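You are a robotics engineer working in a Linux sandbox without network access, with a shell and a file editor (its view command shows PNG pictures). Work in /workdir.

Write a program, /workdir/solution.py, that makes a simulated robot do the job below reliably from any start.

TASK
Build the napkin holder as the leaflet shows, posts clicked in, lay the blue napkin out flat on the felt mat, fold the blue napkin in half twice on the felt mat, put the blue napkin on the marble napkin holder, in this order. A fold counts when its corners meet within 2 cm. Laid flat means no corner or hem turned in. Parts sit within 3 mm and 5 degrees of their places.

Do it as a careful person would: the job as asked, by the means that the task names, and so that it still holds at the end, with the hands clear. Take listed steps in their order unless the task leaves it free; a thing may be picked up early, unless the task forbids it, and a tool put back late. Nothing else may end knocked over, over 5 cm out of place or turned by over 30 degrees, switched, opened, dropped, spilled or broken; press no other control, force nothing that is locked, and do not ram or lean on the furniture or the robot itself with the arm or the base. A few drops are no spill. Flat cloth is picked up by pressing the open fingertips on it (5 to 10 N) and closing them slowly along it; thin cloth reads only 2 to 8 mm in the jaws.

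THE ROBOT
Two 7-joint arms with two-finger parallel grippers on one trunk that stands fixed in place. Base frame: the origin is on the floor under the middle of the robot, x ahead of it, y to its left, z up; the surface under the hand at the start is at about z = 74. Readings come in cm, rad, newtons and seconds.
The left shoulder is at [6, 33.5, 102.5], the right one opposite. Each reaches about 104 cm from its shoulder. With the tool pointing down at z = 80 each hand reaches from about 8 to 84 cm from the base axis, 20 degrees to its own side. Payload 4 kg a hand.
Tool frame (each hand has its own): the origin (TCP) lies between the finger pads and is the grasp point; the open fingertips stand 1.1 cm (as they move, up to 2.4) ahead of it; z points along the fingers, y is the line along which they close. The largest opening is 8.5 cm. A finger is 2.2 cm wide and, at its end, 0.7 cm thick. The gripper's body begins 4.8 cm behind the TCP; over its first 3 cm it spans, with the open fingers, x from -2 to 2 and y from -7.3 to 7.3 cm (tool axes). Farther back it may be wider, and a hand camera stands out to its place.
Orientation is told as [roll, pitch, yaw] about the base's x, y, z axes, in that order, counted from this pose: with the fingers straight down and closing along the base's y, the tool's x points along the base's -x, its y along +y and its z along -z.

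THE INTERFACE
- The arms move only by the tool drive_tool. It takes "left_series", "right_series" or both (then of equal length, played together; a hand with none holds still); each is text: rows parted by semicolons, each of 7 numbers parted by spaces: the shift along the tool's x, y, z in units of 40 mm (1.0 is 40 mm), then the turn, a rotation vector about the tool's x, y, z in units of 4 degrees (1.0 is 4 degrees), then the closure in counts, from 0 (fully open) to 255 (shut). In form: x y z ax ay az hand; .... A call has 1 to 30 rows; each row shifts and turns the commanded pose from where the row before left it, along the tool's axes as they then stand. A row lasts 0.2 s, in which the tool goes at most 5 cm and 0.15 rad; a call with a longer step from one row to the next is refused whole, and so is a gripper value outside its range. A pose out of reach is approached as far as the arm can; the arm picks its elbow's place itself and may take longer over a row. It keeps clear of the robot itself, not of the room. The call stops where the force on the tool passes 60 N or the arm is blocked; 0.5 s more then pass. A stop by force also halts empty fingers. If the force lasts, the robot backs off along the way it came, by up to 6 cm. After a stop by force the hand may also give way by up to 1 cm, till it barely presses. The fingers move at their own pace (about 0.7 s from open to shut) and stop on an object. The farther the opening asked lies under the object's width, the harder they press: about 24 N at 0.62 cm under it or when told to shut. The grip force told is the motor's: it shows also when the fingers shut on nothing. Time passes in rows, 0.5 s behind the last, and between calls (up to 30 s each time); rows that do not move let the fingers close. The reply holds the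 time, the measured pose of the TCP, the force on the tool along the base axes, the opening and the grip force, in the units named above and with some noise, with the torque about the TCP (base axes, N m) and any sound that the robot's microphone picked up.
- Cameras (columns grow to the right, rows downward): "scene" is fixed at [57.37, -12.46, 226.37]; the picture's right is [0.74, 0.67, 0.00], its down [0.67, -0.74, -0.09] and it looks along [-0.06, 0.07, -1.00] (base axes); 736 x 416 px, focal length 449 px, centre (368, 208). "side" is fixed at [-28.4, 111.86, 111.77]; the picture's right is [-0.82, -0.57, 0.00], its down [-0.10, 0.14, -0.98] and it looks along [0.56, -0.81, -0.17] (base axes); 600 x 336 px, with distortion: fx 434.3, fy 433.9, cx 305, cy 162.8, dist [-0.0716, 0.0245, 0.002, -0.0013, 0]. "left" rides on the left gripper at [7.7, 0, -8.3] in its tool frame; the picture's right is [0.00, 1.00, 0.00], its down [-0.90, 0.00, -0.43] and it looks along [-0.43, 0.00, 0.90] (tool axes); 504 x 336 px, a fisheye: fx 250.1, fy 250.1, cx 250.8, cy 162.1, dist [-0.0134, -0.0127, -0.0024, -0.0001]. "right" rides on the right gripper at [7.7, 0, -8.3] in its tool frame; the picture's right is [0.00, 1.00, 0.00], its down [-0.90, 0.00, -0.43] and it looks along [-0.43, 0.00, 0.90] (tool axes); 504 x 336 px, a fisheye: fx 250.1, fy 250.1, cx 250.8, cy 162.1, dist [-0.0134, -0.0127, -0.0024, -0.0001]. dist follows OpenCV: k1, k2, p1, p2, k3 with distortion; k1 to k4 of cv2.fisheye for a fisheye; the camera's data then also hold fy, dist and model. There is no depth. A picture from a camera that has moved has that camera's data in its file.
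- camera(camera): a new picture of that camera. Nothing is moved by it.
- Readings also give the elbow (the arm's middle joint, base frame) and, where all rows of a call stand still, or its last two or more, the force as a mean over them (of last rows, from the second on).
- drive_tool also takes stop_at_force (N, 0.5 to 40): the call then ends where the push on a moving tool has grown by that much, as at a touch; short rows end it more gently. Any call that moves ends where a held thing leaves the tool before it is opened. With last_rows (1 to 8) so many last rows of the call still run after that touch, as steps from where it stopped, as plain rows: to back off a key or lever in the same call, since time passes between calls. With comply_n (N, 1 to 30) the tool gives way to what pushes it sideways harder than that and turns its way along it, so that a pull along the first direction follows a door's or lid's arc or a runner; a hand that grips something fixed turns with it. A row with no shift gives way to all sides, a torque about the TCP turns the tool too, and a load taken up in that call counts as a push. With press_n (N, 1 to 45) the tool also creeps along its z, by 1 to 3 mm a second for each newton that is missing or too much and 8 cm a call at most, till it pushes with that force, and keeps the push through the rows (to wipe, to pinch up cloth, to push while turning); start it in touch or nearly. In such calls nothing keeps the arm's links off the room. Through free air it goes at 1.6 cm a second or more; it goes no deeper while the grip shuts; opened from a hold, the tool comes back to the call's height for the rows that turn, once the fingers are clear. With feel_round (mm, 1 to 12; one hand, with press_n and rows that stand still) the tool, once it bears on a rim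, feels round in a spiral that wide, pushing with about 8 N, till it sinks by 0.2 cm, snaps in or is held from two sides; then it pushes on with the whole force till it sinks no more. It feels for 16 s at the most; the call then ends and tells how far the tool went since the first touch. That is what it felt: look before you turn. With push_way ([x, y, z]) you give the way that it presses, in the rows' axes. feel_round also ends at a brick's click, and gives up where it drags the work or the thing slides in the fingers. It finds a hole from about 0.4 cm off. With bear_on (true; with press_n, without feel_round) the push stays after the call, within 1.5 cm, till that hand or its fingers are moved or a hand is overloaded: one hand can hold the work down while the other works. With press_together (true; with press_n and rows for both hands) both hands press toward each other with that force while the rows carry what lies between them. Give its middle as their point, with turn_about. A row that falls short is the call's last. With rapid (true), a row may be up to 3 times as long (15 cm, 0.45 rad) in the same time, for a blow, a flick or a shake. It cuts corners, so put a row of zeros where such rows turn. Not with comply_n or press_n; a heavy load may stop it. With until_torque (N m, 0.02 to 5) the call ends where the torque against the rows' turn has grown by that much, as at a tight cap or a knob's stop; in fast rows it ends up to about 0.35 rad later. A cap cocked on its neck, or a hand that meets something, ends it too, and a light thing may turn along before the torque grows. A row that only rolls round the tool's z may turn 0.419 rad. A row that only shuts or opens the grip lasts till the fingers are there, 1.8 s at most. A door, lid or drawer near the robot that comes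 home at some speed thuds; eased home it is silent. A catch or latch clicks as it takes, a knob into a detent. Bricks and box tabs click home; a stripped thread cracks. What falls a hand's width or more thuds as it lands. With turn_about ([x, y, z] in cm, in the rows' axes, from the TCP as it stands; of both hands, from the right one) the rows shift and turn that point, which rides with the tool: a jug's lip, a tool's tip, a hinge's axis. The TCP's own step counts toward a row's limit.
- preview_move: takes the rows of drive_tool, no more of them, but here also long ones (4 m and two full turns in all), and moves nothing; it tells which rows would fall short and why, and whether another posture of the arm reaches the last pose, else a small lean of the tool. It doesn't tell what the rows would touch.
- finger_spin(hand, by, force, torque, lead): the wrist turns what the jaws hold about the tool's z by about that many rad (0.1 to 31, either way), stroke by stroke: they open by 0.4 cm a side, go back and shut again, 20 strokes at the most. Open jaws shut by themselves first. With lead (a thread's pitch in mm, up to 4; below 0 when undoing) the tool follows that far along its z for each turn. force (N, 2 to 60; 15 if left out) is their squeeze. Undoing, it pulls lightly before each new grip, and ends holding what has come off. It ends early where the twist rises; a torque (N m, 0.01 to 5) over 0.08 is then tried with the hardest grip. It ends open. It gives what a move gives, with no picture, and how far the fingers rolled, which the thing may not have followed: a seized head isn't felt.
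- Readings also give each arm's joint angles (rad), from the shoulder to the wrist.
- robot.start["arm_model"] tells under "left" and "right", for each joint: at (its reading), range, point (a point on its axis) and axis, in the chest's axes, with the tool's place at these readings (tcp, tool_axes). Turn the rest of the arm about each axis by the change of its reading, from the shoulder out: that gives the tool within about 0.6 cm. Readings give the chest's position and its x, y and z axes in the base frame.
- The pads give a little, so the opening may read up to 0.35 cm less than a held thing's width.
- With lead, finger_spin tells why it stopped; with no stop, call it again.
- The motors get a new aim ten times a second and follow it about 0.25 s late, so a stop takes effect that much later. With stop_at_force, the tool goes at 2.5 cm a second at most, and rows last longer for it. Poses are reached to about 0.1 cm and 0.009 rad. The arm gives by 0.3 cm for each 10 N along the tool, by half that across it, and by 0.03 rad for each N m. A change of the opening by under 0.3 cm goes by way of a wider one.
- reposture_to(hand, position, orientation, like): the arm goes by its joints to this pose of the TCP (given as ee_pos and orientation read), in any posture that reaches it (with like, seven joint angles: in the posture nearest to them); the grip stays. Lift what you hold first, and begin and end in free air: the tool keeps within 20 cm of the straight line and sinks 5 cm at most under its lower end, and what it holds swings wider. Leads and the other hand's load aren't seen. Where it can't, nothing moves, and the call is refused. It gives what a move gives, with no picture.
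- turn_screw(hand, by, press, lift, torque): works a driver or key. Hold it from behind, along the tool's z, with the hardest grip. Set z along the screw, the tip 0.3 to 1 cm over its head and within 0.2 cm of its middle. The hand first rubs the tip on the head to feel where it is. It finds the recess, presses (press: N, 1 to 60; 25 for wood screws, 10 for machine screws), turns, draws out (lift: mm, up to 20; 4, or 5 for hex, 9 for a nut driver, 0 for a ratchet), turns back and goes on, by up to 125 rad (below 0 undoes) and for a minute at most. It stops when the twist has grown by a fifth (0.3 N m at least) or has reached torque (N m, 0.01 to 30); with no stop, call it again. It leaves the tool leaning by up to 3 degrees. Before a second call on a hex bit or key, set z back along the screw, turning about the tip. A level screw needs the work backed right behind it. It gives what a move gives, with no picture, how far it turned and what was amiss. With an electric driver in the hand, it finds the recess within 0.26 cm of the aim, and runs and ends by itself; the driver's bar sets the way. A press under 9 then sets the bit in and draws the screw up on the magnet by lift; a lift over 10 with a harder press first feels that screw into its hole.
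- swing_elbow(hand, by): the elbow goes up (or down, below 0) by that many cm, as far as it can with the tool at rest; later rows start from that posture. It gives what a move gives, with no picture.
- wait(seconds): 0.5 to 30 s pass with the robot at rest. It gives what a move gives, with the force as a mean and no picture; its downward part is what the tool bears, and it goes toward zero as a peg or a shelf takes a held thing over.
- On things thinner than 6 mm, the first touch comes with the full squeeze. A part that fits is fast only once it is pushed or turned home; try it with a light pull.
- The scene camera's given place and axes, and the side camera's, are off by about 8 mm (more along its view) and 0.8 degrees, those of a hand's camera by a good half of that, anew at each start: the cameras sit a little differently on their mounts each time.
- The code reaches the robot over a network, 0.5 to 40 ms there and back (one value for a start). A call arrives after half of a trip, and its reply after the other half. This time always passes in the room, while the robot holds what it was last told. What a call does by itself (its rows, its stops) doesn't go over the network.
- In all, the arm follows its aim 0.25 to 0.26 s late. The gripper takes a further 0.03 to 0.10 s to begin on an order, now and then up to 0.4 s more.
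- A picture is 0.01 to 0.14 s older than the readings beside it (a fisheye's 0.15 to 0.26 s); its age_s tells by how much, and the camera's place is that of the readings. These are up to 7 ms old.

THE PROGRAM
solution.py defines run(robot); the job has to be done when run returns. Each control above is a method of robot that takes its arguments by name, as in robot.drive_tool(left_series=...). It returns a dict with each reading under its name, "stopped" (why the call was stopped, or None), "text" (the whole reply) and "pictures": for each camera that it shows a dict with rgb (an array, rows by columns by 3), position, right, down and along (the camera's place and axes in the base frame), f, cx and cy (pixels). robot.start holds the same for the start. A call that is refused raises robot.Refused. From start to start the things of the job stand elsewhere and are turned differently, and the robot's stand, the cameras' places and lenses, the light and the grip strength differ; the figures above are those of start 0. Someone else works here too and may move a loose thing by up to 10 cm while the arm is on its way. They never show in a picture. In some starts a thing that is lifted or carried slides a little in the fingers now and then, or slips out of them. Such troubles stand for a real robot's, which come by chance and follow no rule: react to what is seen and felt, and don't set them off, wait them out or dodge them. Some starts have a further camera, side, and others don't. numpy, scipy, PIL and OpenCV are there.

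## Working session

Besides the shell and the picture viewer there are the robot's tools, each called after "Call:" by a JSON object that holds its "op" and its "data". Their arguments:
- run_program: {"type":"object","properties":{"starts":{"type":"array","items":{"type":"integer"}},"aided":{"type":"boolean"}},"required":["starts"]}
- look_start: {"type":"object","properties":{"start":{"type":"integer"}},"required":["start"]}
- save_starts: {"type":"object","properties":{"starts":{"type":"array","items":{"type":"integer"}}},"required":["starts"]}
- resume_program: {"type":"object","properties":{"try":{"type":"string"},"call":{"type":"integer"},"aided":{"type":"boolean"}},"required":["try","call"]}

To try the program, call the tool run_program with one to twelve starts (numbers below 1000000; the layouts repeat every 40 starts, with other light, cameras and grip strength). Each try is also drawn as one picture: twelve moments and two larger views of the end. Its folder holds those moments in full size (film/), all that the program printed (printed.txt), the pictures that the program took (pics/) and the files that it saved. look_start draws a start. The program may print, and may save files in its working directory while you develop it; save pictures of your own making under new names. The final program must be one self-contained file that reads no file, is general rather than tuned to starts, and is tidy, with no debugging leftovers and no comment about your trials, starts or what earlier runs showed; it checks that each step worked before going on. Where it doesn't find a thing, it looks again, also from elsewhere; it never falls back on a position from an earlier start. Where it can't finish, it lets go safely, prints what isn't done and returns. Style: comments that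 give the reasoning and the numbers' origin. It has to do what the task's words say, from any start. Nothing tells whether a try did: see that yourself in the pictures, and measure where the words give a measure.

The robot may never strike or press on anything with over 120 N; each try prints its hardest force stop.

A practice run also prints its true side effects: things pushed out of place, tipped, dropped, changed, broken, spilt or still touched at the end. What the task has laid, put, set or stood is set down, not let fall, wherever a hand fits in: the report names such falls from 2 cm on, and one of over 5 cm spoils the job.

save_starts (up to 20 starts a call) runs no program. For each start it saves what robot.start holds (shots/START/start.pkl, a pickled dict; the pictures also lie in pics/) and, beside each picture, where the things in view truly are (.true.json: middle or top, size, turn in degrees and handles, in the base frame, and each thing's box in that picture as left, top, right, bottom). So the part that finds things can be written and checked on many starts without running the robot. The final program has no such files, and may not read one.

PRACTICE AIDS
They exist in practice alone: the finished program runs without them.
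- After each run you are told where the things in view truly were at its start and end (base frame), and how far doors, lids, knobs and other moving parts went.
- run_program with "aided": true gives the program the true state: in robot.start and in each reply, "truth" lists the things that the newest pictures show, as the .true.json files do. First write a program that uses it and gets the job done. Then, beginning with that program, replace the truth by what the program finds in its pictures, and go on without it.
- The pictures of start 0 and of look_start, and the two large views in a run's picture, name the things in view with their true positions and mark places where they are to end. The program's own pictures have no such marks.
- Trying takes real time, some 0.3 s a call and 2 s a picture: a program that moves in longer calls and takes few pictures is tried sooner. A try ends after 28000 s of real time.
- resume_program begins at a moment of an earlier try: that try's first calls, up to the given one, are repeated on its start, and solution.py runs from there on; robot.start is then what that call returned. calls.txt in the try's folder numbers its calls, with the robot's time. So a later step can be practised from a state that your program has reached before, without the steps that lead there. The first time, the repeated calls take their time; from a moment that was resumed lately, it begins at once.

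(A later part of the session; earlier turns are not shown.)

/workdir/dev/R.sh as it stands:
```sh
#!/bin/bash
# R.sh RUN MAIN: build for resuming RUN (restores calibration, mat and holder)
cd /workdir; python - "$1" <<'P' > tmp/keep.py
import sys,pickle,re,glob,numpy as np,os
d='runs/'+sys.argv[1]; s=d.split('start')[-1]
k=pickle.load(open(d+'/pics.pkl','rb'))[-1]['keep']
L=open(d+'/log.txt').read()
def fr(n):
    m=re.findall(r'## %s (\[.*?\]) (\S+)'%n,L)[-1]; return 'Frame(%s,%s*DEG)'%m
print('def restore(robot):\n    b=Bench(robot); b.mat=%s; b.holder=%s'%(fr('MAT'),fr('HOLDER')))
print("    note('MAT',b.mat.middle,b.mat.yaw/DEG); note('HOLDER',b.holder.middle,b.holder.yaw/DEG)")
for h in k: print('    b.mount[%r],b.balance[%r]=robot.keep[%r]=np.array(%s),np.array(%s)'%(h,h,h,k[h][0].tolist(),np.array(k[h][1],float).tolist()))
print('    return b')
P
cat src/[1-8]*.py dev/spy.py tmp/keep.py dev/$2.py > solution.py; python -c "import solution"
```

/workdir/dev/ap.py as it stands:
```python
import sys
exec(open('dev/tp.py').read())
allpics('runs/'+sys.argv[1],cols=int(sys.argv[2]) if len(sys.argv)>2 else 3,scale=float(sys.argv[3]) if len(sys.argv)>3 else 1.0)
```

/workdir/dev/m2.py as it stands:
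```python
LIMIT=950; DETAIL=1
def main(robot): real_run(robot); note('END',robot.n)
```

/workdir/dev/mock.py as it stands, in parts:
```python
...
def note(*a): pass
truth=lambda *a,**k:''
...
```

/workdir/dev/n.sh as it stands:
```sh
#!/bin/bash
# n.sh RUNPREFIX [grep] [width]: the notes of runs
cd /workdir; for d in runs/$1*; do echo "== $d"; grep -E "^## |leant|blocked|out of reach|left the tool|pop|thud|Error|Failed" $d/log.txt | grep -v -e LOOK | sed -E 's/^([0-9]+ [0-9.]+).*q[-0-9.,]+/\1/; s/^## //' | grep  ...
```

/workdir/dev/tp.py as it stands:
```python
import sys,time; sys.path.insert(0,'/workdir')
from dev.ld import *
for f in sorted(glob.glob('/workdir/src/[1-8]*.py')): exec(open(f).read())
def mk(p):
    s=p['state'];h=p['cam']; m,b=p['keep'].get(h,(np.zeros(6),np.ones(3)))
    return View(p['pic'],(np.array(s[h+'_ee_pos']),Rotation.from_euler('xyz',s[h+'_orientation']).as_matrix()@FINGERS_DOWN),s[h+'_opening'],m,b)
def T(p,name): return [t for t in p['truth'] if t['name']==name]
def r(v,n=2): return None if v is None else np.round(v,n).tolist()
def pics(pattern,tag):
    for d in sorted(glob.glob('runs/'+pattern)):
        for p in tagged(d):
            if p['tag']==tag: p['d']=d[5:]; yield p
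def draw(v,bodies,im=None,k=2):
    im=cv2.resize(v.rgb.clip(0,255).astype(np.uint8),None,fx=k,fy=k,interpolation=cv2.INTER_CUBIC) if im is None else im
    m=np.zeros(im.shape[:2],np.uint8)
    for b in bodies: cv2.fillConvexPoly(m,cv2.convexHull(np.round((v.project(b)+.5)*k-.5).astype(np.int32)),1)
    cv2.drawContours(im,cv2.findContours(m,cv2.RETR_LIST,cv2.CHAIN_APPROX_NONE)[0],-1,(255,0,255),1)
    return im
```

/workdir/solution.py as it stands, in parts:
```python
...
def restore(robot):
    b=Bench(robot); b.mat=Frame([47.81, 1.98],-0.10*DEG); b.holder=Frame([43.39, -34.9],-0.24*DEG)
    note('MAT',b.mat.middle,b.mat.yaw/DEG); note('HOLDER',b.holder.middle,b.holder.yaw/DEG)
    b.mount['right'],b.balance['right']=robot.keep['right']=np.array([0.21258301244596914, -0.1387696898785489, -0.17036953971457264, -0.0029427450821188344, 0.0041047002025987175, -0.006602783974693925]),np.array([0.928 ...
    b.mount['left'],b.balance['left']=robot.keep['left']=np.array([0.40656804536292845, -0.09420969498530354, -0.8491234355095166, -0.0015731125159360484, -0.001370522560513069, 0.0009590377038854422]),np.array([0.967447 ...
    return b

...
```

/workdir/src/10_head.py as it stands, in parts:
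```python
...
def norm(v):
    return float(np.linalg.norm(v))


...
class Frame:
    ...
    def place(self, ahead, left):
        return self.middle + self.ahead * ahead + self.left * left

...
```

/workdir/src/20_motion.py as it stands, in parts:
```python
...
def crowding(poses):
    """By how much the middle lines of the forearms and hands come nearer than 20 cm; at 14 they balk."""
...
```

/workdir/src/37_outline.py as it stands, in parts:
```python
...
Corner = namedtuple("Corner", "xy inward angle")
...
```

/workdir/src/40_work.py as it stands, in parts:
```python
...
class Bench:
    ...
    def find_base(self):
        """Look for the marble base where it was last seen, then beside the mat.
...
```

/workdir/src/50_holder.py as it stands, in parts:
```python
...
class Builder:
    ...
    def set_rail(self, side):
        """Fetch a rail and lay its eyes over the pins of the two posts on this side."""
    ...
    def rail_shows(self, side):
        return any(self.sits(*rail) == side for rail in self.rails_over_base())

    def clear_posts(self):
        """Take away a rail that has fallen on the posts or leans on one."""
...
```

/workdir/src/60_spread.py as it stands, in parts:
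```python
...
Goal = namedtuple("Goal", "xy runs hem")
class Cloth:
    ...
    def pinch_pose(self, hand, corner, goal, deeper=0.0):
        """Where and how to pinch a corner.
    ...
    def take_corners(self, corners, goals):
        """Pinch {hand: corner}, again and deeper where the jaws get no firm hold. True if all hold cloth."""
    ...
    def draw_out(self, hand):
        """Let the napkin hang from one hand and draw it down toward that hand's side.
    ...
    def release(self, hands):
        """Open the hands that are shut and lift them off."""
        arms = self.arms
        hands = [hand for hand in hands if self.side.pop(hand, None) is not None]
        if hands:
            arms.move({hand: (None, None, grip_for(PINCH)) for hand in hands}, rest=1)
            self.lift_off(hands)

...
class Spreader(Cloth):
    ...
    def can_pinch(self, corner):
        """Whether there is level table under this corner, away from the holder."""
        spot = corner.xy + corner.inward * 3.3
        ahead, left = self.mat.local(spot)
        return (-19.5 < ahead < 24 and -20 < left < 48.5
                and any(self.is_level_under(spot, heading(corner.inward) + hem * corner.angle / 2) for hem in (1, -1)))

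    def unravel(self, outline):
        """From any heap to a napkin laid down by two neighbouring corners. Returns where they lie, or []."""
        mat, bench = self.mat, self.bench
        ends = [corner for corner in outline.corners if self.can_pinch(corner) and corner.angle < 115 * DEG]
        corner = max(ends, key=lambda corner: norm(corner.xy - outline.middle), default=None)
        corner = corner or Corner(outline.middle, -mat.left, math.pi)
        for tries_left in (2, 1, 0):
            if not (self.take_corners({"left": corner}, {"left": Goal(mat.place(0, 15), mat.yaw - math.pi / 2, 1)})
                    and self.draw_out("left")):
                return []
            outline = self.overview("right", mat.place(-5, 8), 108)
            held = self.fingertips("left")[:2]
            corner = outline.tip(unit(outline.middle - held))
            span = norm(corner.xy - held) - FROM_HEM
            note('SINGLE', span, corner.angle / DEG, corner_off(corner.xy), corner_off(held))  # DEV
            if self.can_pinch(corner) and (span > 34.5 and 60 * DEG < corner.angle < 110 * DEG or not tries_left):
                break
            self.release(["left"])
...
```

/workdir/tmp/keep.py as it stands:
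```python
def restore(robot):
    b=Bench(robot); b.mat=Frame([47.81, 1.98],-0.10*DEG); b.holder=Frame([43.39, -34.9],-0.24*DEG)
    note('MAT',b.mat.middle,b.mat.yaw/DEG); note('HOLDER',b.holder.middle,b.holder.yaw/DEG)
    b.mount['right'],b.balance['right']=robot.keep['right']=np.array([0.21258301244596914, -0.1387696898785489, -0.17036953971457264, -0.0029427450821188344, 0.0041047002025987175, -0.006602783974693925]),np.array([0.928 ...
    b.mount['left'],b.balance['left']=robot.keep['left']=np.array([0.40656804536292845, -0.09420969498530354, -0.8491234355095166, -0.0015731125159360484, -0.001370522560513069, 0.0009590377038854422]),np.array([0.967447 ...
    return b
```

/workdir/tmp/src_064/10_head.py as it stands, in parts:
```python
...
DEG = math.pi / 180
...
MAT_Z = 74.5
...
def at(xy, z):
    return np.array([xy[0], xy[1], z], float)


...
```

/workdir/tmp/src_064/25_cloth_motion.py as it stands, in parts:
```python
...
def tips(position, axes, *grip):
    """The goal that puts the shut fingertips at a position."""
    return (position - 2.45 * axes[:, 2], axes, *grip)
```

```bash
cd /workdir && python - <<'E'
def sub(path, old, new, count=1):
    s=open(path).read()
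    assert s.count(old)>=1, (path, old[:60])
    open(path,'w').write(s.replace(old,new,count))
sub('src/60_spread.py','''        ends = [corner for corner in outline.corners if self.can_pinch(corner) and corner.angle < 115 * DEG]
        corner = max(ends, key=lambda corner: norm(corner.xy - outline.middle), default=None)
        corner = corner or Corner(outline.middle, -mat.left, math.pi)
        for tries_left in (2, 1, 0):
            if not (self.take_corners({"left": corner}, {"left": Goal(mat.place(0, 15), mat.yaw - math.pi / 2, 1)})
                    and self.draw_out("left")):
''','''        goal = Goal(mat.place(0, 15), mat.yaw - math.pi / 2, 1)

        def merit(corner):
            """The farther out a tip lies, the likelier it is a true corner."""
            pinch = self.pinch_pose("left", corner, goal)
            poses = {"left": tips(at(pinch.xy, MAT_Z), pinch.axes), "right": self.arms.aim["right"]}
            return norm(corner.xy - outline.middle) - pinch.cost - 3 * crowding(poses)

        ends = [corner for corner in outline.corners if self.can_pinch(corner) and corner.angle < 115 * DEG]
        corner = max(ends, key=merit, default=Corner(outline.middle + mat.left * 3, -mat.left, math.pi))
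        for tries_left in (2, 1, 0):
            if not (self.take_corners({"left": corner}, {"left": goal}) and self.draw_out("left")):
''')
open('dev/m8.py','w').write('''
def main(robot):
    b=restore(robot); B=Builder(b); B.release(92); B.clear_posts(); note('CLEARED',robot.n)
    for side in (-1,1):
        for _ in range(3):
            if B.set_rail(side) and B.rail_shows(side): break
            B.clear_posts()
    b.find_base(); note('END',truth('brass rail'))
''')
E
python dev/mock.py >/dev/null && dev/R.sh 048_start3 m5
```

```text
(no output)
```

Call:
{"op": "resume_program", "data": {"try": "048_start3", "call": 362, "aided": true}}

```text
start 3: the program ran to its end; ended at 644 s after 49 calls; force stops 0; side effects: nh napkin is still touched; picture: runs/065_start3/film.png
truly, at the start (base frame, cm): brass rail middle [42.4, 4.8, 75.0], turned 21.0 degrees; brass rail middle [46.8, -6.3, 75.0], turned 9.0 degrees; brass post middle [65.0, -24.4, 78.3], turned 93.0 degrees; brass post middle [65.2, -29.9, 78.3], turned 93.0 degrees; brass post middle [65.4, -35.4, 78.3], turned 93.0 degrees; brass post middle [65.7, -40.9, 78.3], turned 93.0 degrees; blue napkin middle [44.2, 38.3, 76.4], its own corners [[38.2, 38.1, 74.5], [45.7, 27.9, 74.2], [41.2, 33.4, 80.0], [39.7, 52.3, 74.1]], 17% lying open; felt mat top [47.8, 2.0, 74.5], turned -90.0 degrees; marble napkin holder top [43.5, -35.0, 75.5], turned -90.0 degrees; napkin holder middle [43.5, -35.0, 75.4], turned -90.0 degrees; post block middle [65.3, -32.6, 74.8], turned 3.0 degrees; napkin holder leaflet middle [79.1, -31.0, 87.3], turned -90.0 degrees
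truly, at the end (base frame, cm): brass rail middle [43.4, -23.3, 82.3], turned 0.0 degrees; brass rail middle [43.6, -46.7, 82.3], turned 0.0 degrees; brass post middle [31.8, -46.7, 79.5], turned 27.0 degrees; brass post middle [31.8, -23.3, 79.5], turned 28.0 degrees; brass post middle [55.2, -23.3, 79.5], turned 93.0 degrees; blue napkin middle [52.2, 13.2, 74.8], its own corners [[43.4, 21.6, 74.6], [43.3, 20.8, 74.6], [43.4, 21.7, 75.2], [43.8, 22.7, 74.6]], 26% lying open; felt mat top [47.8, 2.0, 74.5], turned -90.0 degrees; marble napkin holder top [43.5, -35.0, 75.5], turned -90.0 degrees; post block middle [65.1, -32.7, 74.8], turned 3.0 degrees; napkin holder middle [43.5, -35.0, 75.4], turned -90.0 degrees; brass band middle [46.0, 74.0, 74.6], turned -90.0 degrees
```

```bash
cd /workdir && dev/n.sh 065 . 200; python dev/ap.py 065_start3 4 0.6; dev/R.sh 045_start1 m8
```

```text
== runs/065_start3
MAT [47.81, 1.98] -0.10
HOLDER [43.39, -34.9] -0.24
START T[[43.2, 21.5, 74.8], [43.4, 21.3, 74.7], [43.3, -15.4, 75.0], [43.3, -15.2, 75.0]] 0.5 gaps[0.2, 0.3, 36.5, 36.7, 36.7, 36.9]
FOLDED? 3 [18.7, 36.83] 0.98 2.15 T[[43.2, 21.5, 74.8], [43.4, 21.3, 74.7], [43.3, -15.4, 75.0], [43.3, -15.2, 75.0]] 0.5 gaps[0.2, 0.3, 36.5, 36.7, 36.7, 36.9]
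SHUT 0.25 0.20 T[[43.2, 21.1, 74.8], [43.4, 21.0, 74.7], [44.1, -12.4, 76.6], [44.2, -12.3, 77.1]] 0.42 gaps[0.2, 0.5, 33.4, 33.5, 33.5, 33.6]
DOWN2 15 T[[43.4, 21.6, 74.6], [43.3, 20.9, 74.6], [43.9, 19.8, 77.0], [44.0, 20.1, 77.5]] 0.25 gaps[0.6, 0.7, 2.7, 3.0, 3.1, 3.3]
HOLDER [43.42, -35.01] -0.01 T[[43.5, -35.0, 75.5]]
OUTLINE 0.26 [4.7, 11.31] [19.04, 19.19] 2.09 0.42 [95, 93, 91, 102] T[[43.4, 21.6, 74.6], [43.3, 20.8, 74.6], [43.4, 21.7, 75.3], [43.8, 22.7, 74.6]] 0.26
FOLDED? 30 [19.04, 19.19] 1.04 0.42 T[[43.4, 21.6, 74.6], [43.3, 20.8, 74.6], [43.4, 21.7, 75.3], [43.8, 22.7, 74.6]] 0.26 gaps[0.7, 0.8, 1.1, 1.2, 1.3, 2.0]
AT 30
32 598.6 left hand out of reach, approached as far as the arm can: row 14 (row 14: joint 7 at its end (1 is at the shoulder); short by 0.4 cm and 0.07 rad)
38 608.2 left hand out of reach, approached as far as the arm can: row 1 (row 1: joint 7 at its end (1 is at the shoulder); short by 0.7 cm and 0.122 rad)
39 609.7 left hand out of reach, approached as far as the arm can: row 1 (row 1: joint 7 at its end (1 is at the shoulder); short by 1.0 cm and 0.14 rad)
PINCHED {'l': 0.0}
HELP T[[43.4, 21.6, 74.6], [43.3, 20.8, 74.6], [43.4, 21.7, 75.2], [43.8, 22.7, 74.6]] 0.26 gaps[0.6, 0.8, 1.1, 1.2, 1.2, 2.0]
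END False
```

View /workdir/tmp/a.png

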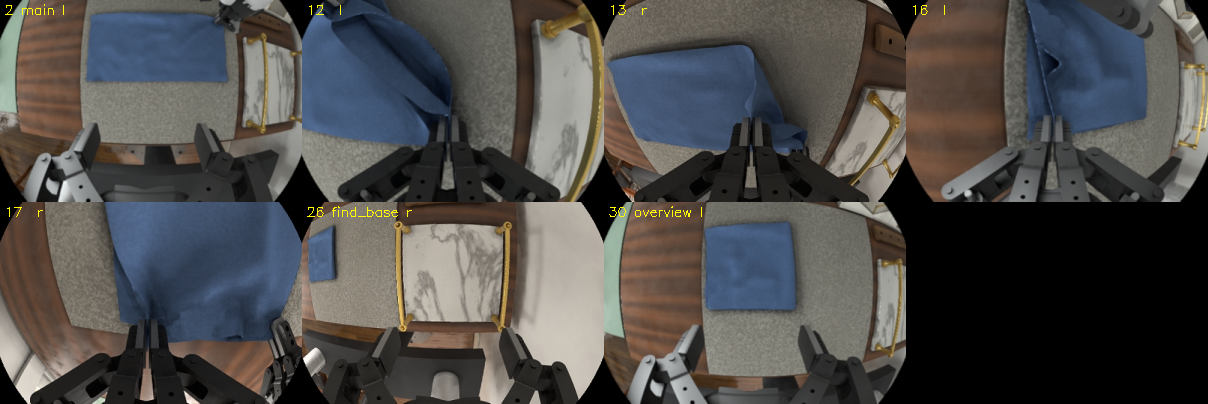

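```bash
cd /workdir; ls src dev; wc -l src/*; cat src/10_head.py src/20_motion.py src/25_cloth_motion.py
```

```text
dev:
B.sh
R.sh
X.sh
_x.py
ap.py
b.sh
base0.py
c0.py
c1.py
c10.py
c11.py
c12.py
c13.py
c14.py
c15.py
c16.py
c17.py
c18.py
c19.py
c2.py
c20.py
c21.py
c22.py
c23.py
c24.py
c25.py
c26.py
c3.py
c4.py
c5.py
c6.py
c7.py
c8.py
c9.py
e1.py
e2.py
ld.py
lg.sh
m1.py
m2.py
m3.py
m4.py
m5.py
m6.py
m7.py
m8.py
mock.py
mont.py
n.sh
ov.py
spy.py
t2.py
t3.py
t_cal.py
t_head.py
t_parts.py
tp.py
v.sh
vz.sh

src:
10_head.py
20_motion.py
25_cloth_motion.py
30_vision.py
35_parts.py
37_outline.py
40_work.py
50_holder.py
60_spread.py
70_fold.py
80_run.py
    79 src/10_head.py
   233 src/20_motion.py
    21 src/25_cloth_motion.py
   188 src/30_vision.py
   268 src/35_parts.py
    86 src/37_outline.py
   120 src/40_work.py
   363 src/50_holder.py
   450 src/60_spread.py
   202 src/70_fold.py
    65 src/80_run.py
  2075 total
"""Build the napkin holder, lay the napkin flat, fold it twice and put it on the holder.

Lengths are in cm and angles in rad, in the robot's base frame, unless a name says otherwise.
"""
import itertools
import math
import re
from collections import namedtuple
from functools import cached_property

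import cv2
import numpy as np
from scipy import ndimage
from scipy.optimize import least_squares, minimize
from scipy.spatial.transform import Rotation

HANDS = ("left", "right")
UP = np.array([0.0, 0.0, 1.0])
DEG = math.pi / 180

TABLE_Z = 74.0
MAT_Z = 74.5


class Failed(Exception):
    """A step cannot be finished."""


def unit(v):
    v = np.asarray(v, float)
    return v / max(np.linalg.norm(v), 1e-9)


def norm(v):
    return float(np.linalg.norm(v))


def wrap(angle, period=2 * math.pi):
    return (angle + period / 2) % period - period / 2


def heading(v):
    return math.atan2(v[1], v[0])


def way(angle):
    return np.array([math.cos(angle), math.sin(angle)])


def left_of(v):
    return np.array([-v[1], v[0]])


def at(xy, z):
    return np.array([xy[0], xy[1], z], float)


def turn(vector):
    return Rotation.from_rotvec(vector).as_matrix()


def turn_between(a, b):
    """The rotation vector, in base axes, that takes orientation a to b."""
    return Rotation.from_matrix(b @ a.T).as_rotvec()


class Frame:
    """A place and a heading on the table."""

    def __init__(self, middle, yaw=0.0):
        self.middle, self.yaw = np.array(middle[:2], float), yaw
        self.ahead, self.left = way(yaw), left_of(way(yaw))

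    def place(self, ahead, left):
        return self.middle + self.ahead * ahead + self.left * left

    def local(self, xy):
        return (np.asarray(xy)[..., :2] - self.middle) @ np.array([self.ahead, self.left]).T


# ---------------------------------------------------------------------------------------------
# Motion
# ---------------------------------------------------------------------------------------------

FINGERS_DOWN = np.diag([-1.0, 1.0, -1.0])
SHOULDER = {"left": np.array([6.0, 33.5, 102.5]), "right": np.array([6.0, -33.5, 102.5])}
UPPER_ARM, FOREARM, HAND_LENGTH = 42.1, 31.5, 31.0  # from the joint points of arm_model
ROW_SHIFT, ROW_TURN = 4.8, 0.145  # a little under what a row may do
GIVE = np.array([0.015, 0.015, 0.03])  # cm for each N along the tool's axes


def tool(side, lean=0.0, toward=None):
    """Tool axes with the fingers down and the camera on the side that has the heading `side`.

    The fingers then lean by `lean` toward the heading `toward`. By default that is the camera's
    side, which keeps the closing line level.
    """
    axes = turn(UP * (side - math.pi)) @ FINGERS_DOWN
    return turn(-at(left_of(way(side if toward is None else toward)), 0) * lean) @ axes


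def elbow_and_wrist(hand, position, axes):
    """Where they are for a pose of the tool, with the elbow up."""
    wrist = position - HAND_LENGTH * axes[:, 2]
    along, span = unit(wrist - SHOULDER[hand]), min(norm(wrist - SHOULDER[hand]), UPPER_ARM + FOREARM - 0.1)
    foot = (UPPER_ARM ** 2 - FOREARM ** 2 + span ** 2) / (2 * span)
    height = math.sqrt(max(UPPER_ARM ** 2 - foot ** 2, 0))
    return SHOULDER[hand] + along * foot + unit(UP - along * along[2]) * height, wrist


def arm_shape(hand, position, axes):
    """Shoulder-to-wrist distance, wrist bend and wrist twist.

    The twist is 0 with the camera opposite the elbow; the last joint ends at +-175 degrees of it.
    """
    elbow, wrist = elbow_and_wrist(hand, position, axes)
    forearm = axes.T @ unit(wrist - elbow)
    return norm(wrist - SHOULDER[hand]), math.acos(np.clip(forearm[2], -1, 1)), math.atan2(forearm[1], forearm[0])


def crowding(poses):
    """By how much the middle lines of the forearms and hands come nearer than 20 cm; at 14 they balk."""
    lines = []
    for hand, (position, axes) in poses.items():
        elbow, wrist = elbow_and_wrist(hand, position, axes)
        lines.append(np.r_[np.linspace(elbow, wrist, 8), np.linspace(wrist, position, 8)])
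    return max(0.0, 20 - np.linalg.norm(lines[0][:, None] - lines[1], axis=2).min())


def strain(hand, position, axes):
    """How far a pose lies outside the range in which the arm moves freely; 0 inside it."""
    stretch, bend, twist = arm_shape(hand, position, axes)
    return (max(0, stretch - 70.0) + max(0, 29.0 - stretch)
            + max(0, bend - 106 * DEG) * 20 + max(0, 20 * DEG - bend) * 20
            + max(0, abs(twist) - 155 * DEG) * 20)


def outward(hand, position):
    return heading(np.asarray(position[:2]) - SHOULDER[hand][:2])


def grip_for(opening):
    """Closure counts for an opening in cm (measured with empty fingers)."""
    return int(round(np.interp(opening, [0.0, 0.4, 1.8, 4.52, 8.5], [255, 240, 200, 120, 0])))


class Arms:
    """Drives the hands to poses given in the base frame."""

    def __init__(self, robot):
        self.robot = robot
        self.state = robot.start
        self.aim = {hand: self.pose(hand) for hand in HANDS}
        self.grip = {hand: grip_for(self.opening(hand)) if self.opening(hand) > 1.6 else 255 for hand in HANDS}

    def pose(self, hand):
        axes = Rotation.from_euler("xyz", self.state[hand + "_orientation"]).as_matrix() @ FINGERS_DOWN
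        return np.array(self.state[hand + "_ee_pos"], float), axes

    def position(self, hand):
        return self.pose(hand)[0]

    def opening(self, hand):
        return self.state[hand + "_opening"]

    def force(self, hand):
        return np.array(self.state[hand + "_ft_force"], float)

    def play(self, paths, still_held=None, **options):
        """Run rows through the poses {hand: [(position, axes, grip), ...]}; True if not stopped.

        Cloth that settles in the jaws can pass for a lost load. The rows go on if `still_held` says so.
        """
        series = {}
        for hand, path in paths.items():
            position, axes = self.aim[hand]
            series[hand] = []
            for new_position, new_axes, grip in path:
                shift = axes.T @ (new_position - position) / 4.0
                spin = axes.T @ turn_between(axes, new_axes) / (4 * DEG)
                series[hand].append(" ".join("%.4f" % v for v in (*shift, *spin)) + " %d" % grip)
                position, axes = new_position, new_axes
        count = len(next(iter(series.values())))
        for first in range(0, count, 30):
            last = min(first + 30, count)
            self.state = self.robot.drive_tool(
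                **{hand + "_series": ";".join(rows[first:last]) for hand, rows in series.items()}, **options)
            for hand, path in paths.items():
                self.aim[hand], self.grip[hand] = path[last - 1][:2], path[last - 1][2]
            # The robot keeps its commanded pose from call to call, but moves it at a stop, while it
            # presses and where a row falls short. The measured pose and the arm's give then tell it.
            moved = self.state["stopped"] or "press_n" in options or "out of reach" in self.state["text"]
            for hand in paths:
                position, axes = self.pose(hand)
                force = axes.T @ self.force(hand)
                if norm(force) > 3:
                    position = position - axes @ (force * GIVE)
                off = norm(position - self.aim[hand][0]) > 0.3 or norm(turn_between(axes, self.aim[hand][1])) > 0.02
                if moved or (off and norm(force) < 4):
                    self.aim[hand] = (position, axes)
            if self.state["stopped"]:
                lost = re.search(r"in row (\d+).*left the tool", self.state["text"])
                if not (lost and still_held and still_held()):
                    return False
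                row = first + int(lost.group(1)) - 1
                return self.play({hand: path[row:] for hand, path in paths.items()}, still_held if row else None, **options)
        return True

    def line(self, hand, start, goal):
        """A pose as a function of 0..1 on a straight way, and its length, swing and roll.

        The hand rolls the way round that keeps the last joint off its ends.
        """
        (p, a), (q, b) = start, goal
        cross = np.cross(a[:, 2], b[:, 2])
        swing = unit(cross) * math.atan2(norm(cross), a[:, 2] @ b[:, 2])
        rest = (turn(swing) @ a).T @ b
        roll = math.atan2(rest[1, 0], rest[0, 0])

        def pose(s, roll):
            return p + (q - p) * s, turn(swing * s) @ a @ turn(UP * roll * s)

        def wound(roll):
            twist = np.unwrap([arm_shape(hand, *pose(s, roll))[2] for s in np.linspace(0, 1, 17)])
            if start is self.aim[hand]:
                joint = self.state[hand + "_joint angles"][6] * (1 if hand == "right" else -1)
                twist += 2 * math.pi * round((joint - twist[0]) / (2 * math.pi))
            return max(abs(twist[-1]), 175 * DEG) + 0.01 * abs(roll)

        if abs(roll) > 0.1:
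            roll = min(roll, roll - math.copysign(2 * math.pi, roll), key=wound)
        return (lambda s: pose(s, roll)), norm(q - p), norm(swing), abs(roll)

    def move(self, goals, speed=20.0, rest=0, **options):
        """Move straight to {hand: (position, axes[, grip])}; a list of such goals is a way through them.

        None keeps a value. The speed is in cm/s; `rest` rows that stand still are added.
        """
        goals = goals if isinstance(goals, list) else [goals]
        paths = {hand: [] for hand in goals[0]}
        poses = {hand: self.aim[hand] for hand in paths}
        grips = {hand: self.grip[hand] for hand in paths}
        for goal in goals:
            lines, count = {}, 1
            for hand, (position, axes, *grip) in goal.items():
                end = (poses[hand][0] if position is None else np.array(position, float),
                       poses[hand][1] if axes is None else axes)
                lines[hand], length, swing, roll = self.line(hand, poses[hand], end)
                rows = max(length / min(speed * 0.2, ROW_SHIFT), math.hypot(swing, roll) / ROW_TURN)
                count = max(count, math.ceil(rows - 1e-6))
                poses[hand], grips[hand] = end, grip[0] if grip else grips[hand]
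            for hand, pose in lines.items():
                paths[hand] += [(*pose(k / count), grips[hand]) for k in range(1, count + 1)]
        return self.play({hand: path + path[-1:] * rest for hand, path in paths.items()}, **options)

    def go(self, hand, position=None, axes=None, grip=None, **options):
        return self.move({hand: (position, axes) if grip is None else (position, axes, grip)}, **options)

    def shift(self, hand, by, **options):
        return self.go(hand, self.aim[hand][0] + by, **options)

    def settle(self, hand, position, axes, speed=10.0):
        """Go to a pose and take out most of the 1 mm and half degree that the joints' play leaves."""
        if not self.go(hand, position, axes, speed=speed):
            return False
        for _ in range(3):
            now, now_axes = self.pose(hand)
            error, twist = position - now, turn_between(now_axes, axes)
            if norm(error[:2]) < 0.07 and abs(error[2]) < 0.15 and norm(twist) < 0.005:
                break
            aim, aim_axes = self.aim[hand]
            self.go(hand, aim + 0.6 * error, turn(0.6 * twist) @ aim_axes)
        return True

    def tool_pose(self, hand, angles):
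        """Forward kinematics from the arm model in the start readings."""
        model = self.robot.start["arm_model"][hand]
        position, axes = np.array(model["tcp"], float), np.array(model["tool_axes"], float).T
        for k in reversed(range(7)):
            swing, point = turn(unit(model["axis"][k]) * (angles[k] - model["at"][k])), np.array(model["point"][k])
            position, axes = point + swing @ (position - point), swing @ axes
        return position + self.state["chest position"], axes

    def straighten(self, hand, swivel, within=0.15):
        """Set the arm's third joint, which swings the elbow, while the tool stays where it is.

        Rows leave that joint nearly as it is, so the posture then holds for the moves that follow.
        """
        angles = np.array(self.state[hand + "_joint angles"], float)
        if abs(angles[2] - swivel) < within:
            return
        position, axes = self.pose(hand)

        def miss(q, third):
            p, a = self.tool_pose(hand, q)
            return np.r_[p - position, 30 * turn_between(a, axes), 30 * (q[2] - third)]

        for third in np.linspace(angles[2], swivel, 5)[1:]:
            angles = least_squares(miss, angles, args=(third,)).x
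        try:
            self.state = self.robot.reposture_to(
                hand=hand, position=self.state[hand + "_ee_pos"], orientation=self.state[hand + "_orientation"],
                like=[float(wrap(q)) for q in angles])
        except self.robot.Refused:
            self.state = self.robot.swing_elbow(hand=hand, by=20)
        self.aim[hand] = self.pose(hand)

    def heard(self, sound):
        return any(line.startswith("heard") and sound in line for line in self.state["text"].split("\n"))

    def wait(self, seconds):
        self.state = self.robot.wait(seconds=seconds)

def tilt(axes, toward, angle):
    """The same tool with its fingers leaning by a further angle toward a level direction."""
    return turn(-at(left_of(toward), 0) * angle) @ axes


def easy(hand, position, side):
    """Tool axes for `side`, leaning from or toward the shoulder as little as the arm's range allows."""
    options = [tool(side, lean * DEG, outward(hand, position)) for lean in sorted(range(-30, 91, 5), key=abs)]
    return min(options, key=lambda axes: strain(hand, *tips(position, axes)))


def level(hand, position, side):
    """The same with the closing line kept level, as both fingertips must bear on flat cloth."""
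    options = [tool(side, lean * DEG) for lean in sorted(range(-35, 36, 5), key=abs)]
    return min(options, key=lambda axes: strain(hand, *tips(position, axes)))


def tips(position, axes, *grip):
    """The goal that puts the shut fingertips at a position."""
    return (position - 2.45 * axes[:, 2], axes, *grip)
```

```bash
cd /workdir; cat src/70_fold.py src/80_run.py; cat dev/B.sh dev/R.sh
```

```text
# ---------------------------------------------------------------------------------------------
# Folding the napkin and putting it on the holder
# ---------------------------------------------------------------------------------------------

HALF = EDGE / 2
HEM_FLAP, BACK_FLAP = 2.6, 6.3  # so much cloth stands up between the jaws when they clamp the hems or the back
BEYOND = 1.4  # so far outside the edge the second finger waits


class Folder(Cloth):
    """A pinch takes the upper layer alone. To hold several, one hand pins them with one finger, the other
    hand raises their edge against that finger, and the second finger shuts on them: a clamp."""

    def is_folded(self, outline, size):
        """A layer that falls short by some length leaves the other one longer by half of it."""
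        note('FOLDED?', self.bench.robot.n, outline.size, outline.share * EDGE ** 2 / np.prod(size), outline.dent, napkin(), fold_gaps())  # DEV
        return (np.all(outline.size < np.array(size) + 2.5) and outline.share * EDGE ** 2 > 0.85 * np.prod(size)
                and outline.dent < 2.0)

    def first_fold(self, outline):
        """Lift the napkin by the middles of its side hems: both halves hang alike, and are drawn down as one.

        The crease ends on the far side, and the right hand keeps its end. Returns the outline, or None.
        """
        arms, mat, box = self.arms, self.mat, outline.box
        spots = {}
        for hand in HANDS:
            hem = outline.nearest((outline.end(1, SIDE[hand]) + outline.end(-1, SIDE[hand])) / 2)
            spots[hand] = (hem - box.left * SIDE[hand] * 1.3, tool(box.yaw + math.pi / 2))
            self.side[hand] = 0.0
        self.bench.rise("right", 92)
        arms.move({hand: (at(xy, 95), axes) for hand, (xy, axes) in spots.items()})
        self.pinch(spots)
        if not all(map(self.holds_firmly, HANDS)):
            self.unpinch(HANDS)
            return None
        span, axes = self.span(), tool(mat.yaw + math.pi / 2)
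        crease = max(60 - mat.middle[0], 1.5)  # where both hands reach the second fold, with the hems on the mat
        aside = np.clip(mat.local(self.bench.holder.middle)[1] + 38.3, 1.3, 5)  # and the knuckles keep off the holder

        def both(ahead, height):
            return {hand: tips(at(mat.place(ahead, aside + SIDE[hand] * span / 2), MAT_Z + height), axes) for hand in HANDS}

        # The way down runs flat enough to keep the hems trailing, so that they can't curl under.
        if not (self.follow([both(0, 10), both(0, 20), both(crease - 22, 20)], 12, rest=4)
                and self.follow([both(crease - back, height) for back, height in ((20, 16), (14, 9), (6, 3.5), (0, 0.7))],
                                10, rest=2)):
            return None
        self.slip_off("left", mat.ahead, 2.5)
        outline = self.overview("left", mat.place(crease - 15, 3), 100)
        return outline if self.is_folded(outline, (HALF, EDGE)) else None

    def slip_off(self, hand, direction, length, climb=0.0):
        """Open a hand while it moves on, so that the trailing finger doesn't push the cloth back."""
        position, axes = self.arms.aim[hand]
        self.arms.play({hand: [(position + at(direction, climb) * s, axes, grip_for(min(2 * s, 2.0)))
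                               for s in np.arange(0.5, length + 0.1, 0.5)]}, lambda: True)
        self.lift_off([hand])
        del self.side[hand]

    def pin(self, hand, edge, inward, flap, axes):
        """Bear on all layers with the inner finger, `flap` from their edge; the other one just clears the felt."""
        opening = flap + BEYOND
        axes = tilt(axes, inward, -0.18 / opening)
        self.land({hand: (edge + inward * (flap - opening / 2), axes)}, opening, 2)
        self.arms.go(hand, rest=3, press_n=5.5, bear_on=True)

    def clamp(self, hand, inward, flap):
        """Shut the outer finger on the layers that stand up beside the pinning one."""
        arms, opening = self.arms, flap + BEYOND
        position, axes = arms.aim[hand]
        self.side[hand], path = 0.0, []
        for k in np.r_[np.linspace(0, 1, 3 + round(1.2 * opening))[1:], 1, 1, 1]:
            rise = tip_ahead(opening * (1 - k)) - tip_ahead(opening) + 0.25 * k ** 2
            path.append((position + at(inward * k * opening / 2, rise), axes, grip_for(opening * (1 - k))))
        arms.play({hand: path}, lambda: True)
        note('SHUT', arms.opening("left"), arms.opening("right"), gaps_now(1))  # DEV
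        return self.holds(hand)

    def second_fold(self, outline):
        """Carry the right half over onto the left one, by the crease's end and both near corners."""
        arms = self.arms
        near_right, near_left = outline.end(-1, -1), outline.end(-1, 1)
        hem = Frame(near_right, heading(near_left - near_right) - math.pi / 2)
        width, left, ahead = norm(near_left - near_right), at(hem.left, 0), at(hem.ahead, 0)
        pin, held, upright = at(hem.place(1.6, HEM_FLAP), MAT_Z + 0.1), self.fingertips("right"), tool(hem.yaw, 20 * DEG)

        def turned(part):
            """The right hand turns half round with its end of the crease; at first it leans away from the left one."""
            return tilt(tool(hem.yaw + math.pi * (0.5 - part)), hem.ahead, -10 * DEG * (1 - part))

        arms.go("right", *tips(held + UP * 0.6, turned(0)), speed=8)
        arms.go("left", *tips(at(hem.place(1.6, 14), MAT_Z + 7), upright, grip_for(4.0)))  # under the right forearm
        self.pin("left", hem.place(1.6, 0), hem.left, HEM_FLAP, upright)
        reach = norm(pin - held)
        raised = [{"right": tips(pin + left * s + UP * z + ahead * math.sqrt(reach ** 2 - s ** 2 - z ** 2), turned(part))}
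                  for s, z, part in ((-1, 4, 0), (2, 7, 0.2), (5, 8, 0.4), (8, 7, 0.5))]
        if not (self.follow(raised, 8, rest=2) and self.clamp("left", hem.left, HEM_FLAP)):
            self.side.setdefault("left", 0.0)
            return None
        # Each grip goes to its mirror image, and 0.6 cm on for the outer layer's longer way round the back.
        starts = {"left": pin[:2], "right": held[:2]}
        ends = {hand: xy + hem.left * (width + 0.6 - 2 * hem.local(xy)[1]) for hand, xy in starts.items()}
        goals = []
        for k, height, part in ((0.25, 8, 0.5), (0.5, 10, 0.65), (0.75, 5.5, 0.9), (0.92, 2.4, 1), (1, 1.7, 1)):
            places = {hand: at(starts[hand] + (ends[hand] - starts[hand]) * k, MAT_Z + height) for hand in HANDS}
            places["right"] -= ahead * 1.2 * min(1, (part - 0.5) * 2)  # the ridge in its jaws has turned round too
            leans = [tilt(turned(part), way(outward("right", places["right"])), lean * DEG) for lean in range(0, 31, 5)]
            goals.append({"left": tips(places["left"], tilt(upright, -hem.left, 50 * DEG * (part - 0.5))),
                          "right": tips(places["right"], min(leans, key=lambda axes: strain("right", *tips(places["right"], axes))))})
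        if not self.follow(goals, 10, rest=2):
            return None
        note('DOWN2', self.bench.robot.n, gaps_now(1))  # DEV
        self.slip_off("left", hem.left, 3.0, 0.3)
        self.slip_off("right", hem.ahead, 2.5)
        self.bench.find_base()
        outline = self.overview("left", hem.place(7, width * 0.75), 94)
        return outline if self.is_folded(outline, (HALF, HALF)) else None

    def clamp_back(self, outline):
        """Clamp all four layers with the right hand; the left one raises the back by its near end."""
        arms, box = self.arms, outline.box
        back = outline.nearest((outline.end(-1, -1) + outline.end(1, -1)) / 2) + box.ahead * 0.5
        spot = outline.nearest(outline.end(-1, -1) + box.ahead * 2.0) + box.left * (2.6 - PINCH / 2)
        helping, holding = tilt(tool(box.yaw + math.pi, -25 * DEG), box.left, 3 * DEG), tool(box.yaw, -5 * DEG)
        arms.straighten("left", SWIVEL["left"], 0.3)
        arms.go("left", *tips(at(spot, MAT_Z + 7), helping, grip_for(PINCH)))
        arms.go("right", *tips(at(back - box.left * 12 + box.ahead * 3, MAT_Z + 14), holding, 0))
        self.pin("right", back, box.left, BACK_FLAP, holding)
        # The inner finger pushes a little toward the hems, or the pinch would draw the upper layer from them.
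        self.side["left"] = 0.0
        self.pinch({"left": (spot, helping)}, 5, at(box.left, 0) * (PINCH / 2 + 0.6))
        note('HELP', gaps_now(0))  # DEV
        start = arms.aim["left"][0]
        raised = [{"left": (start + at(box.left * left + box.ahead * ahead, up), None)}
                  for left, ahead, up in ((0.3, 0.2, 2), (1.5, 0.6, 3.8), (3.1, 1.0, 4.6))]
        clamped = self.follow(raised, 6, rest=2) and self.clamp("right", box.left, BACK_FLAP)
        self.side.setdefault("right", 0.0)
        arms.go("left", grip=grip_for(2.5), rest=1)
        del self.side["left"]
        arms.shift("left", at(-box.ahead * 4, 7), speed=12)
        self.bench.park("left")
        return clamped

    def put_on_holder(self, outline):
        """Draw the folded napkin by its back over the near rail and down onto the marble. True if it lies well."""
        arms, holder = self.arms, self.bench.holder
        if not self.clamp_back(outline):
            return False
        # (ahead, left, height) of the fingertips. They sink while the hems are still on the rail, so that
        # these fall flat and don't hang down first.
        ahead, left = holder.local(self.fingertips("right"))
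        stops = np.array([(ahead, left, MAT_Z + 1.0), (ahead * 0.9, left - 2, MAT_Z + 1.3), (0, 27, MAT_Z + 1.3),
                          (0, 22, MAT_Z + 1.3), (0, 15, 84.3), (0, 9, 84.3), (0, 5, 81), (0, 2, 78),
                          (0, BACK_FLAP - HALF / 2, MARBLE_Z + 1.0)])
        # The napkin swings in behind the hand like a trailer 9 cm long. The hand turns with it, or
        # the upper layer, which slides most easily, would be twisted against the others.
        goals, place, yaw = [], holder.place(ahead, left), outline.box.yaw
        for left in np.linspace(left, stops[-1, 1], 30)[1:]:
            ahead, z = (np.interp(-left, -stops[:, 1], stops[:, k]) for k in (0, 2))
            step, place = holder.place(ahead, left) - place, holder.place(ahead, left)
            yaw += step @ way(yaw) / 9
            lean = np.interp(left, (0, 9), (15, 0)) * DEG  # the flap is to fall to the right
            goals.append({"right": tips(at(place, z), tilt(tool(yaw), left_of(way(yaw)), lean))})
        if not self.follow(goals, 9, rest=2):
            return False
        note('DOWN3', self.bench.robot.n, gaps_now(1))  # DEV
        position, axes = arms.aim["right"]
        arms.play({"right": [(position + at(-holder.left * right, up), axes, grip_for(opening)) for right, up, opening in
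                             ((0.3, 0.2, 1.2), (0.7, 0.6, 1.8), (1.2, 1.5, 2.0), (2.0, 2.8, 2.0), (3.0, 4.0, 2.0),
                              (4.2, 5.0, 2.0), (5.5, 6.0, 2.0), (6.5, 7.5, 2.0))]}, lambda: True)
        del self.side["right"]
        outline = self.on_holder()
        return bool(outline) and self.is_folded(outline, (HALF, HALF)) and np.abs(holder.local(outline.rim)).max() < MARBLE_HALF

    def on_holder(self):
        """The outline of what lies on the marble."""
        holder = self.bench.holder
        self.bench.rise("right", 92)
        view = self.bench.look_at("right", at(holder.middle, MARBLE_Z), 96, holder.yaw, 20 * DEG, 0)
        outline = find_napkin([view], holder.middle, 20, MARBLE_Z + 0.3)
        note('PUT', outline and holder.local(outline.box.middle), outline and outline.box.yaw / DEG)  # DEV
        return outline

    def fetch_back(self):
        """If the napkin lies on the holder, bring it to the mat again."""
        holder = self.bench.holder
        self.bench.park("left")
        for depth in (0.0, 1.5, 3.0):
            outline = self.on_holder()
            cells = outline.cells[np.abs(holder.local(outline.cells)).max(1) < 9] if outline else []
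            if len(cells) * 0.15 ** 2 < 25:
                return
            xy = holder.place(*np.clip(holder.local(cells.mean(0)) + (depth, 0), -4, 4))
            self.side["right"] = 0.0
            self.arms.go("right", *tips(at(xy, 90), tool(holder.yaw), grip_for(PINCH)))
            self.pinch({"right": (xy, tool(holder.yaw))})
            if self.holds("right"):
                self.draw_out("right")
            self.release(["right"])


# ---------------------------------------------------------------------------------------------
# The job
# ---------------------------------------------------------------------------------------------

STEPS = ("build the holder", "lay the napkin flat", "fold it once", "fold it twice", "put it on the holder")


class Job:
    def __init__(self, robot):
        self.bench, self.done = Bench(robot), 0  # how many of the steps stand done
        self.builder = self.cloth = None

    def work(self):
        bench = self.bench
        bench.get_ready()
        bench.survey()
        self.builder = Builder(bench)
        self.builder.build()
        note('BUILT', bench.robot.n, bench.arms.state['clock'])  # DEV
        bench.find_base()
        bench.park("right")
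        bench.true_camera("left")
        for _ in range(5):
            self.done = 1
            if self.handle_napkin():
                return
            self.cloth.let_go()
            if self.done == 4:
                self.cloth.fetch_back()
        raise Failed("the napkin did not keep its folds")

    def handle_napkin(self):
        """One go at the napkin. Each step looks at what it did; after a miss, all starts from laying it flat."""
        self.cloth = Spreader(self.bench)
        outline = self.cloth.spread()
        note('FLAT', self.bench.robot.n, self.bench.arms.state['clock'])  # DEV
        self.done, self.cloth = 2, Folder(self.bench)
        for step in (self.cloth.first_fold, self.cloth.second_fold, self.cloth.put_on_holder):
            outline = step(outline)
            if not outline:
                return False
            self.done += 1
        return True

    def stand_back(self):
        """Put down whatever is still held, and take the hands away."""
        if self.cloth:
            self.cloth.let_go()
        elif self.builder and self.builder.holds(0.5):
            self.bench.rise("right", 92)
            self.builder.lay_aside()
        for hand in HANDS:
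            self.bench.park(hand)


def run(robot):
    job = Job(robot)
    for part in (job.work, job.stand_back):
        try:
            part()
        except (Failed, robot.Refused) as trouble:
            print("Stopped:", trouble)
    print("Not done: " + ", ".join(STEPS[job.done:]) if job.done < len(STEPS) else "All steps are done.")
#!/bin/bash
cd /workdir; cat src/[1-8]*.py dev/spy.py dev/$1.py > solution.py; python -c "import solution"
#!/bin/bash
# R.sh RUN MAIN: build for resuming RUN (restores calibration, mat and holder)
cd /workdir; python - "$1" <<'P' > tmp/keep.py
import sys,pickle,re,glob,numpy as np,os
d='runs/'+sys.argv[1]; s=d.split('start')[-1]
k=pickle.load(open(d+'/pics.pkl','rb'))[-1]['keep']
L=open(d+'/log.txt').read()
def fr(n):
    m=re.findall(r'## %s (\[.*?\]) (\S+)'%n,L)[-1]; return 'Frame(%s,%s*DEG)'%m
print('def restore(robot):\n    b=Bench(robot); b.mat=%s; b.holder=%s'%(fr('MAT'),fr('HOLDER')))
print("    note('MAT',b.mat.middle,b.mat.yaw/DEG); note('HOLDER',b.holder.middle,b.holder.yaw/DEG)")
for h in k: print('    b.mount[%r],b.balance[%r]=robot.keep[%r]=np.array(%s),np.array(%s)'%(h,h,h,k[h][0].tolist(),np.array(k[h][1],float).tolist()))
print('    return b')
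P
cat src/[1-8]*.py dev/spy.py tmp/keep.py dev/$2.py > solution.py; python -c "import solution"
```

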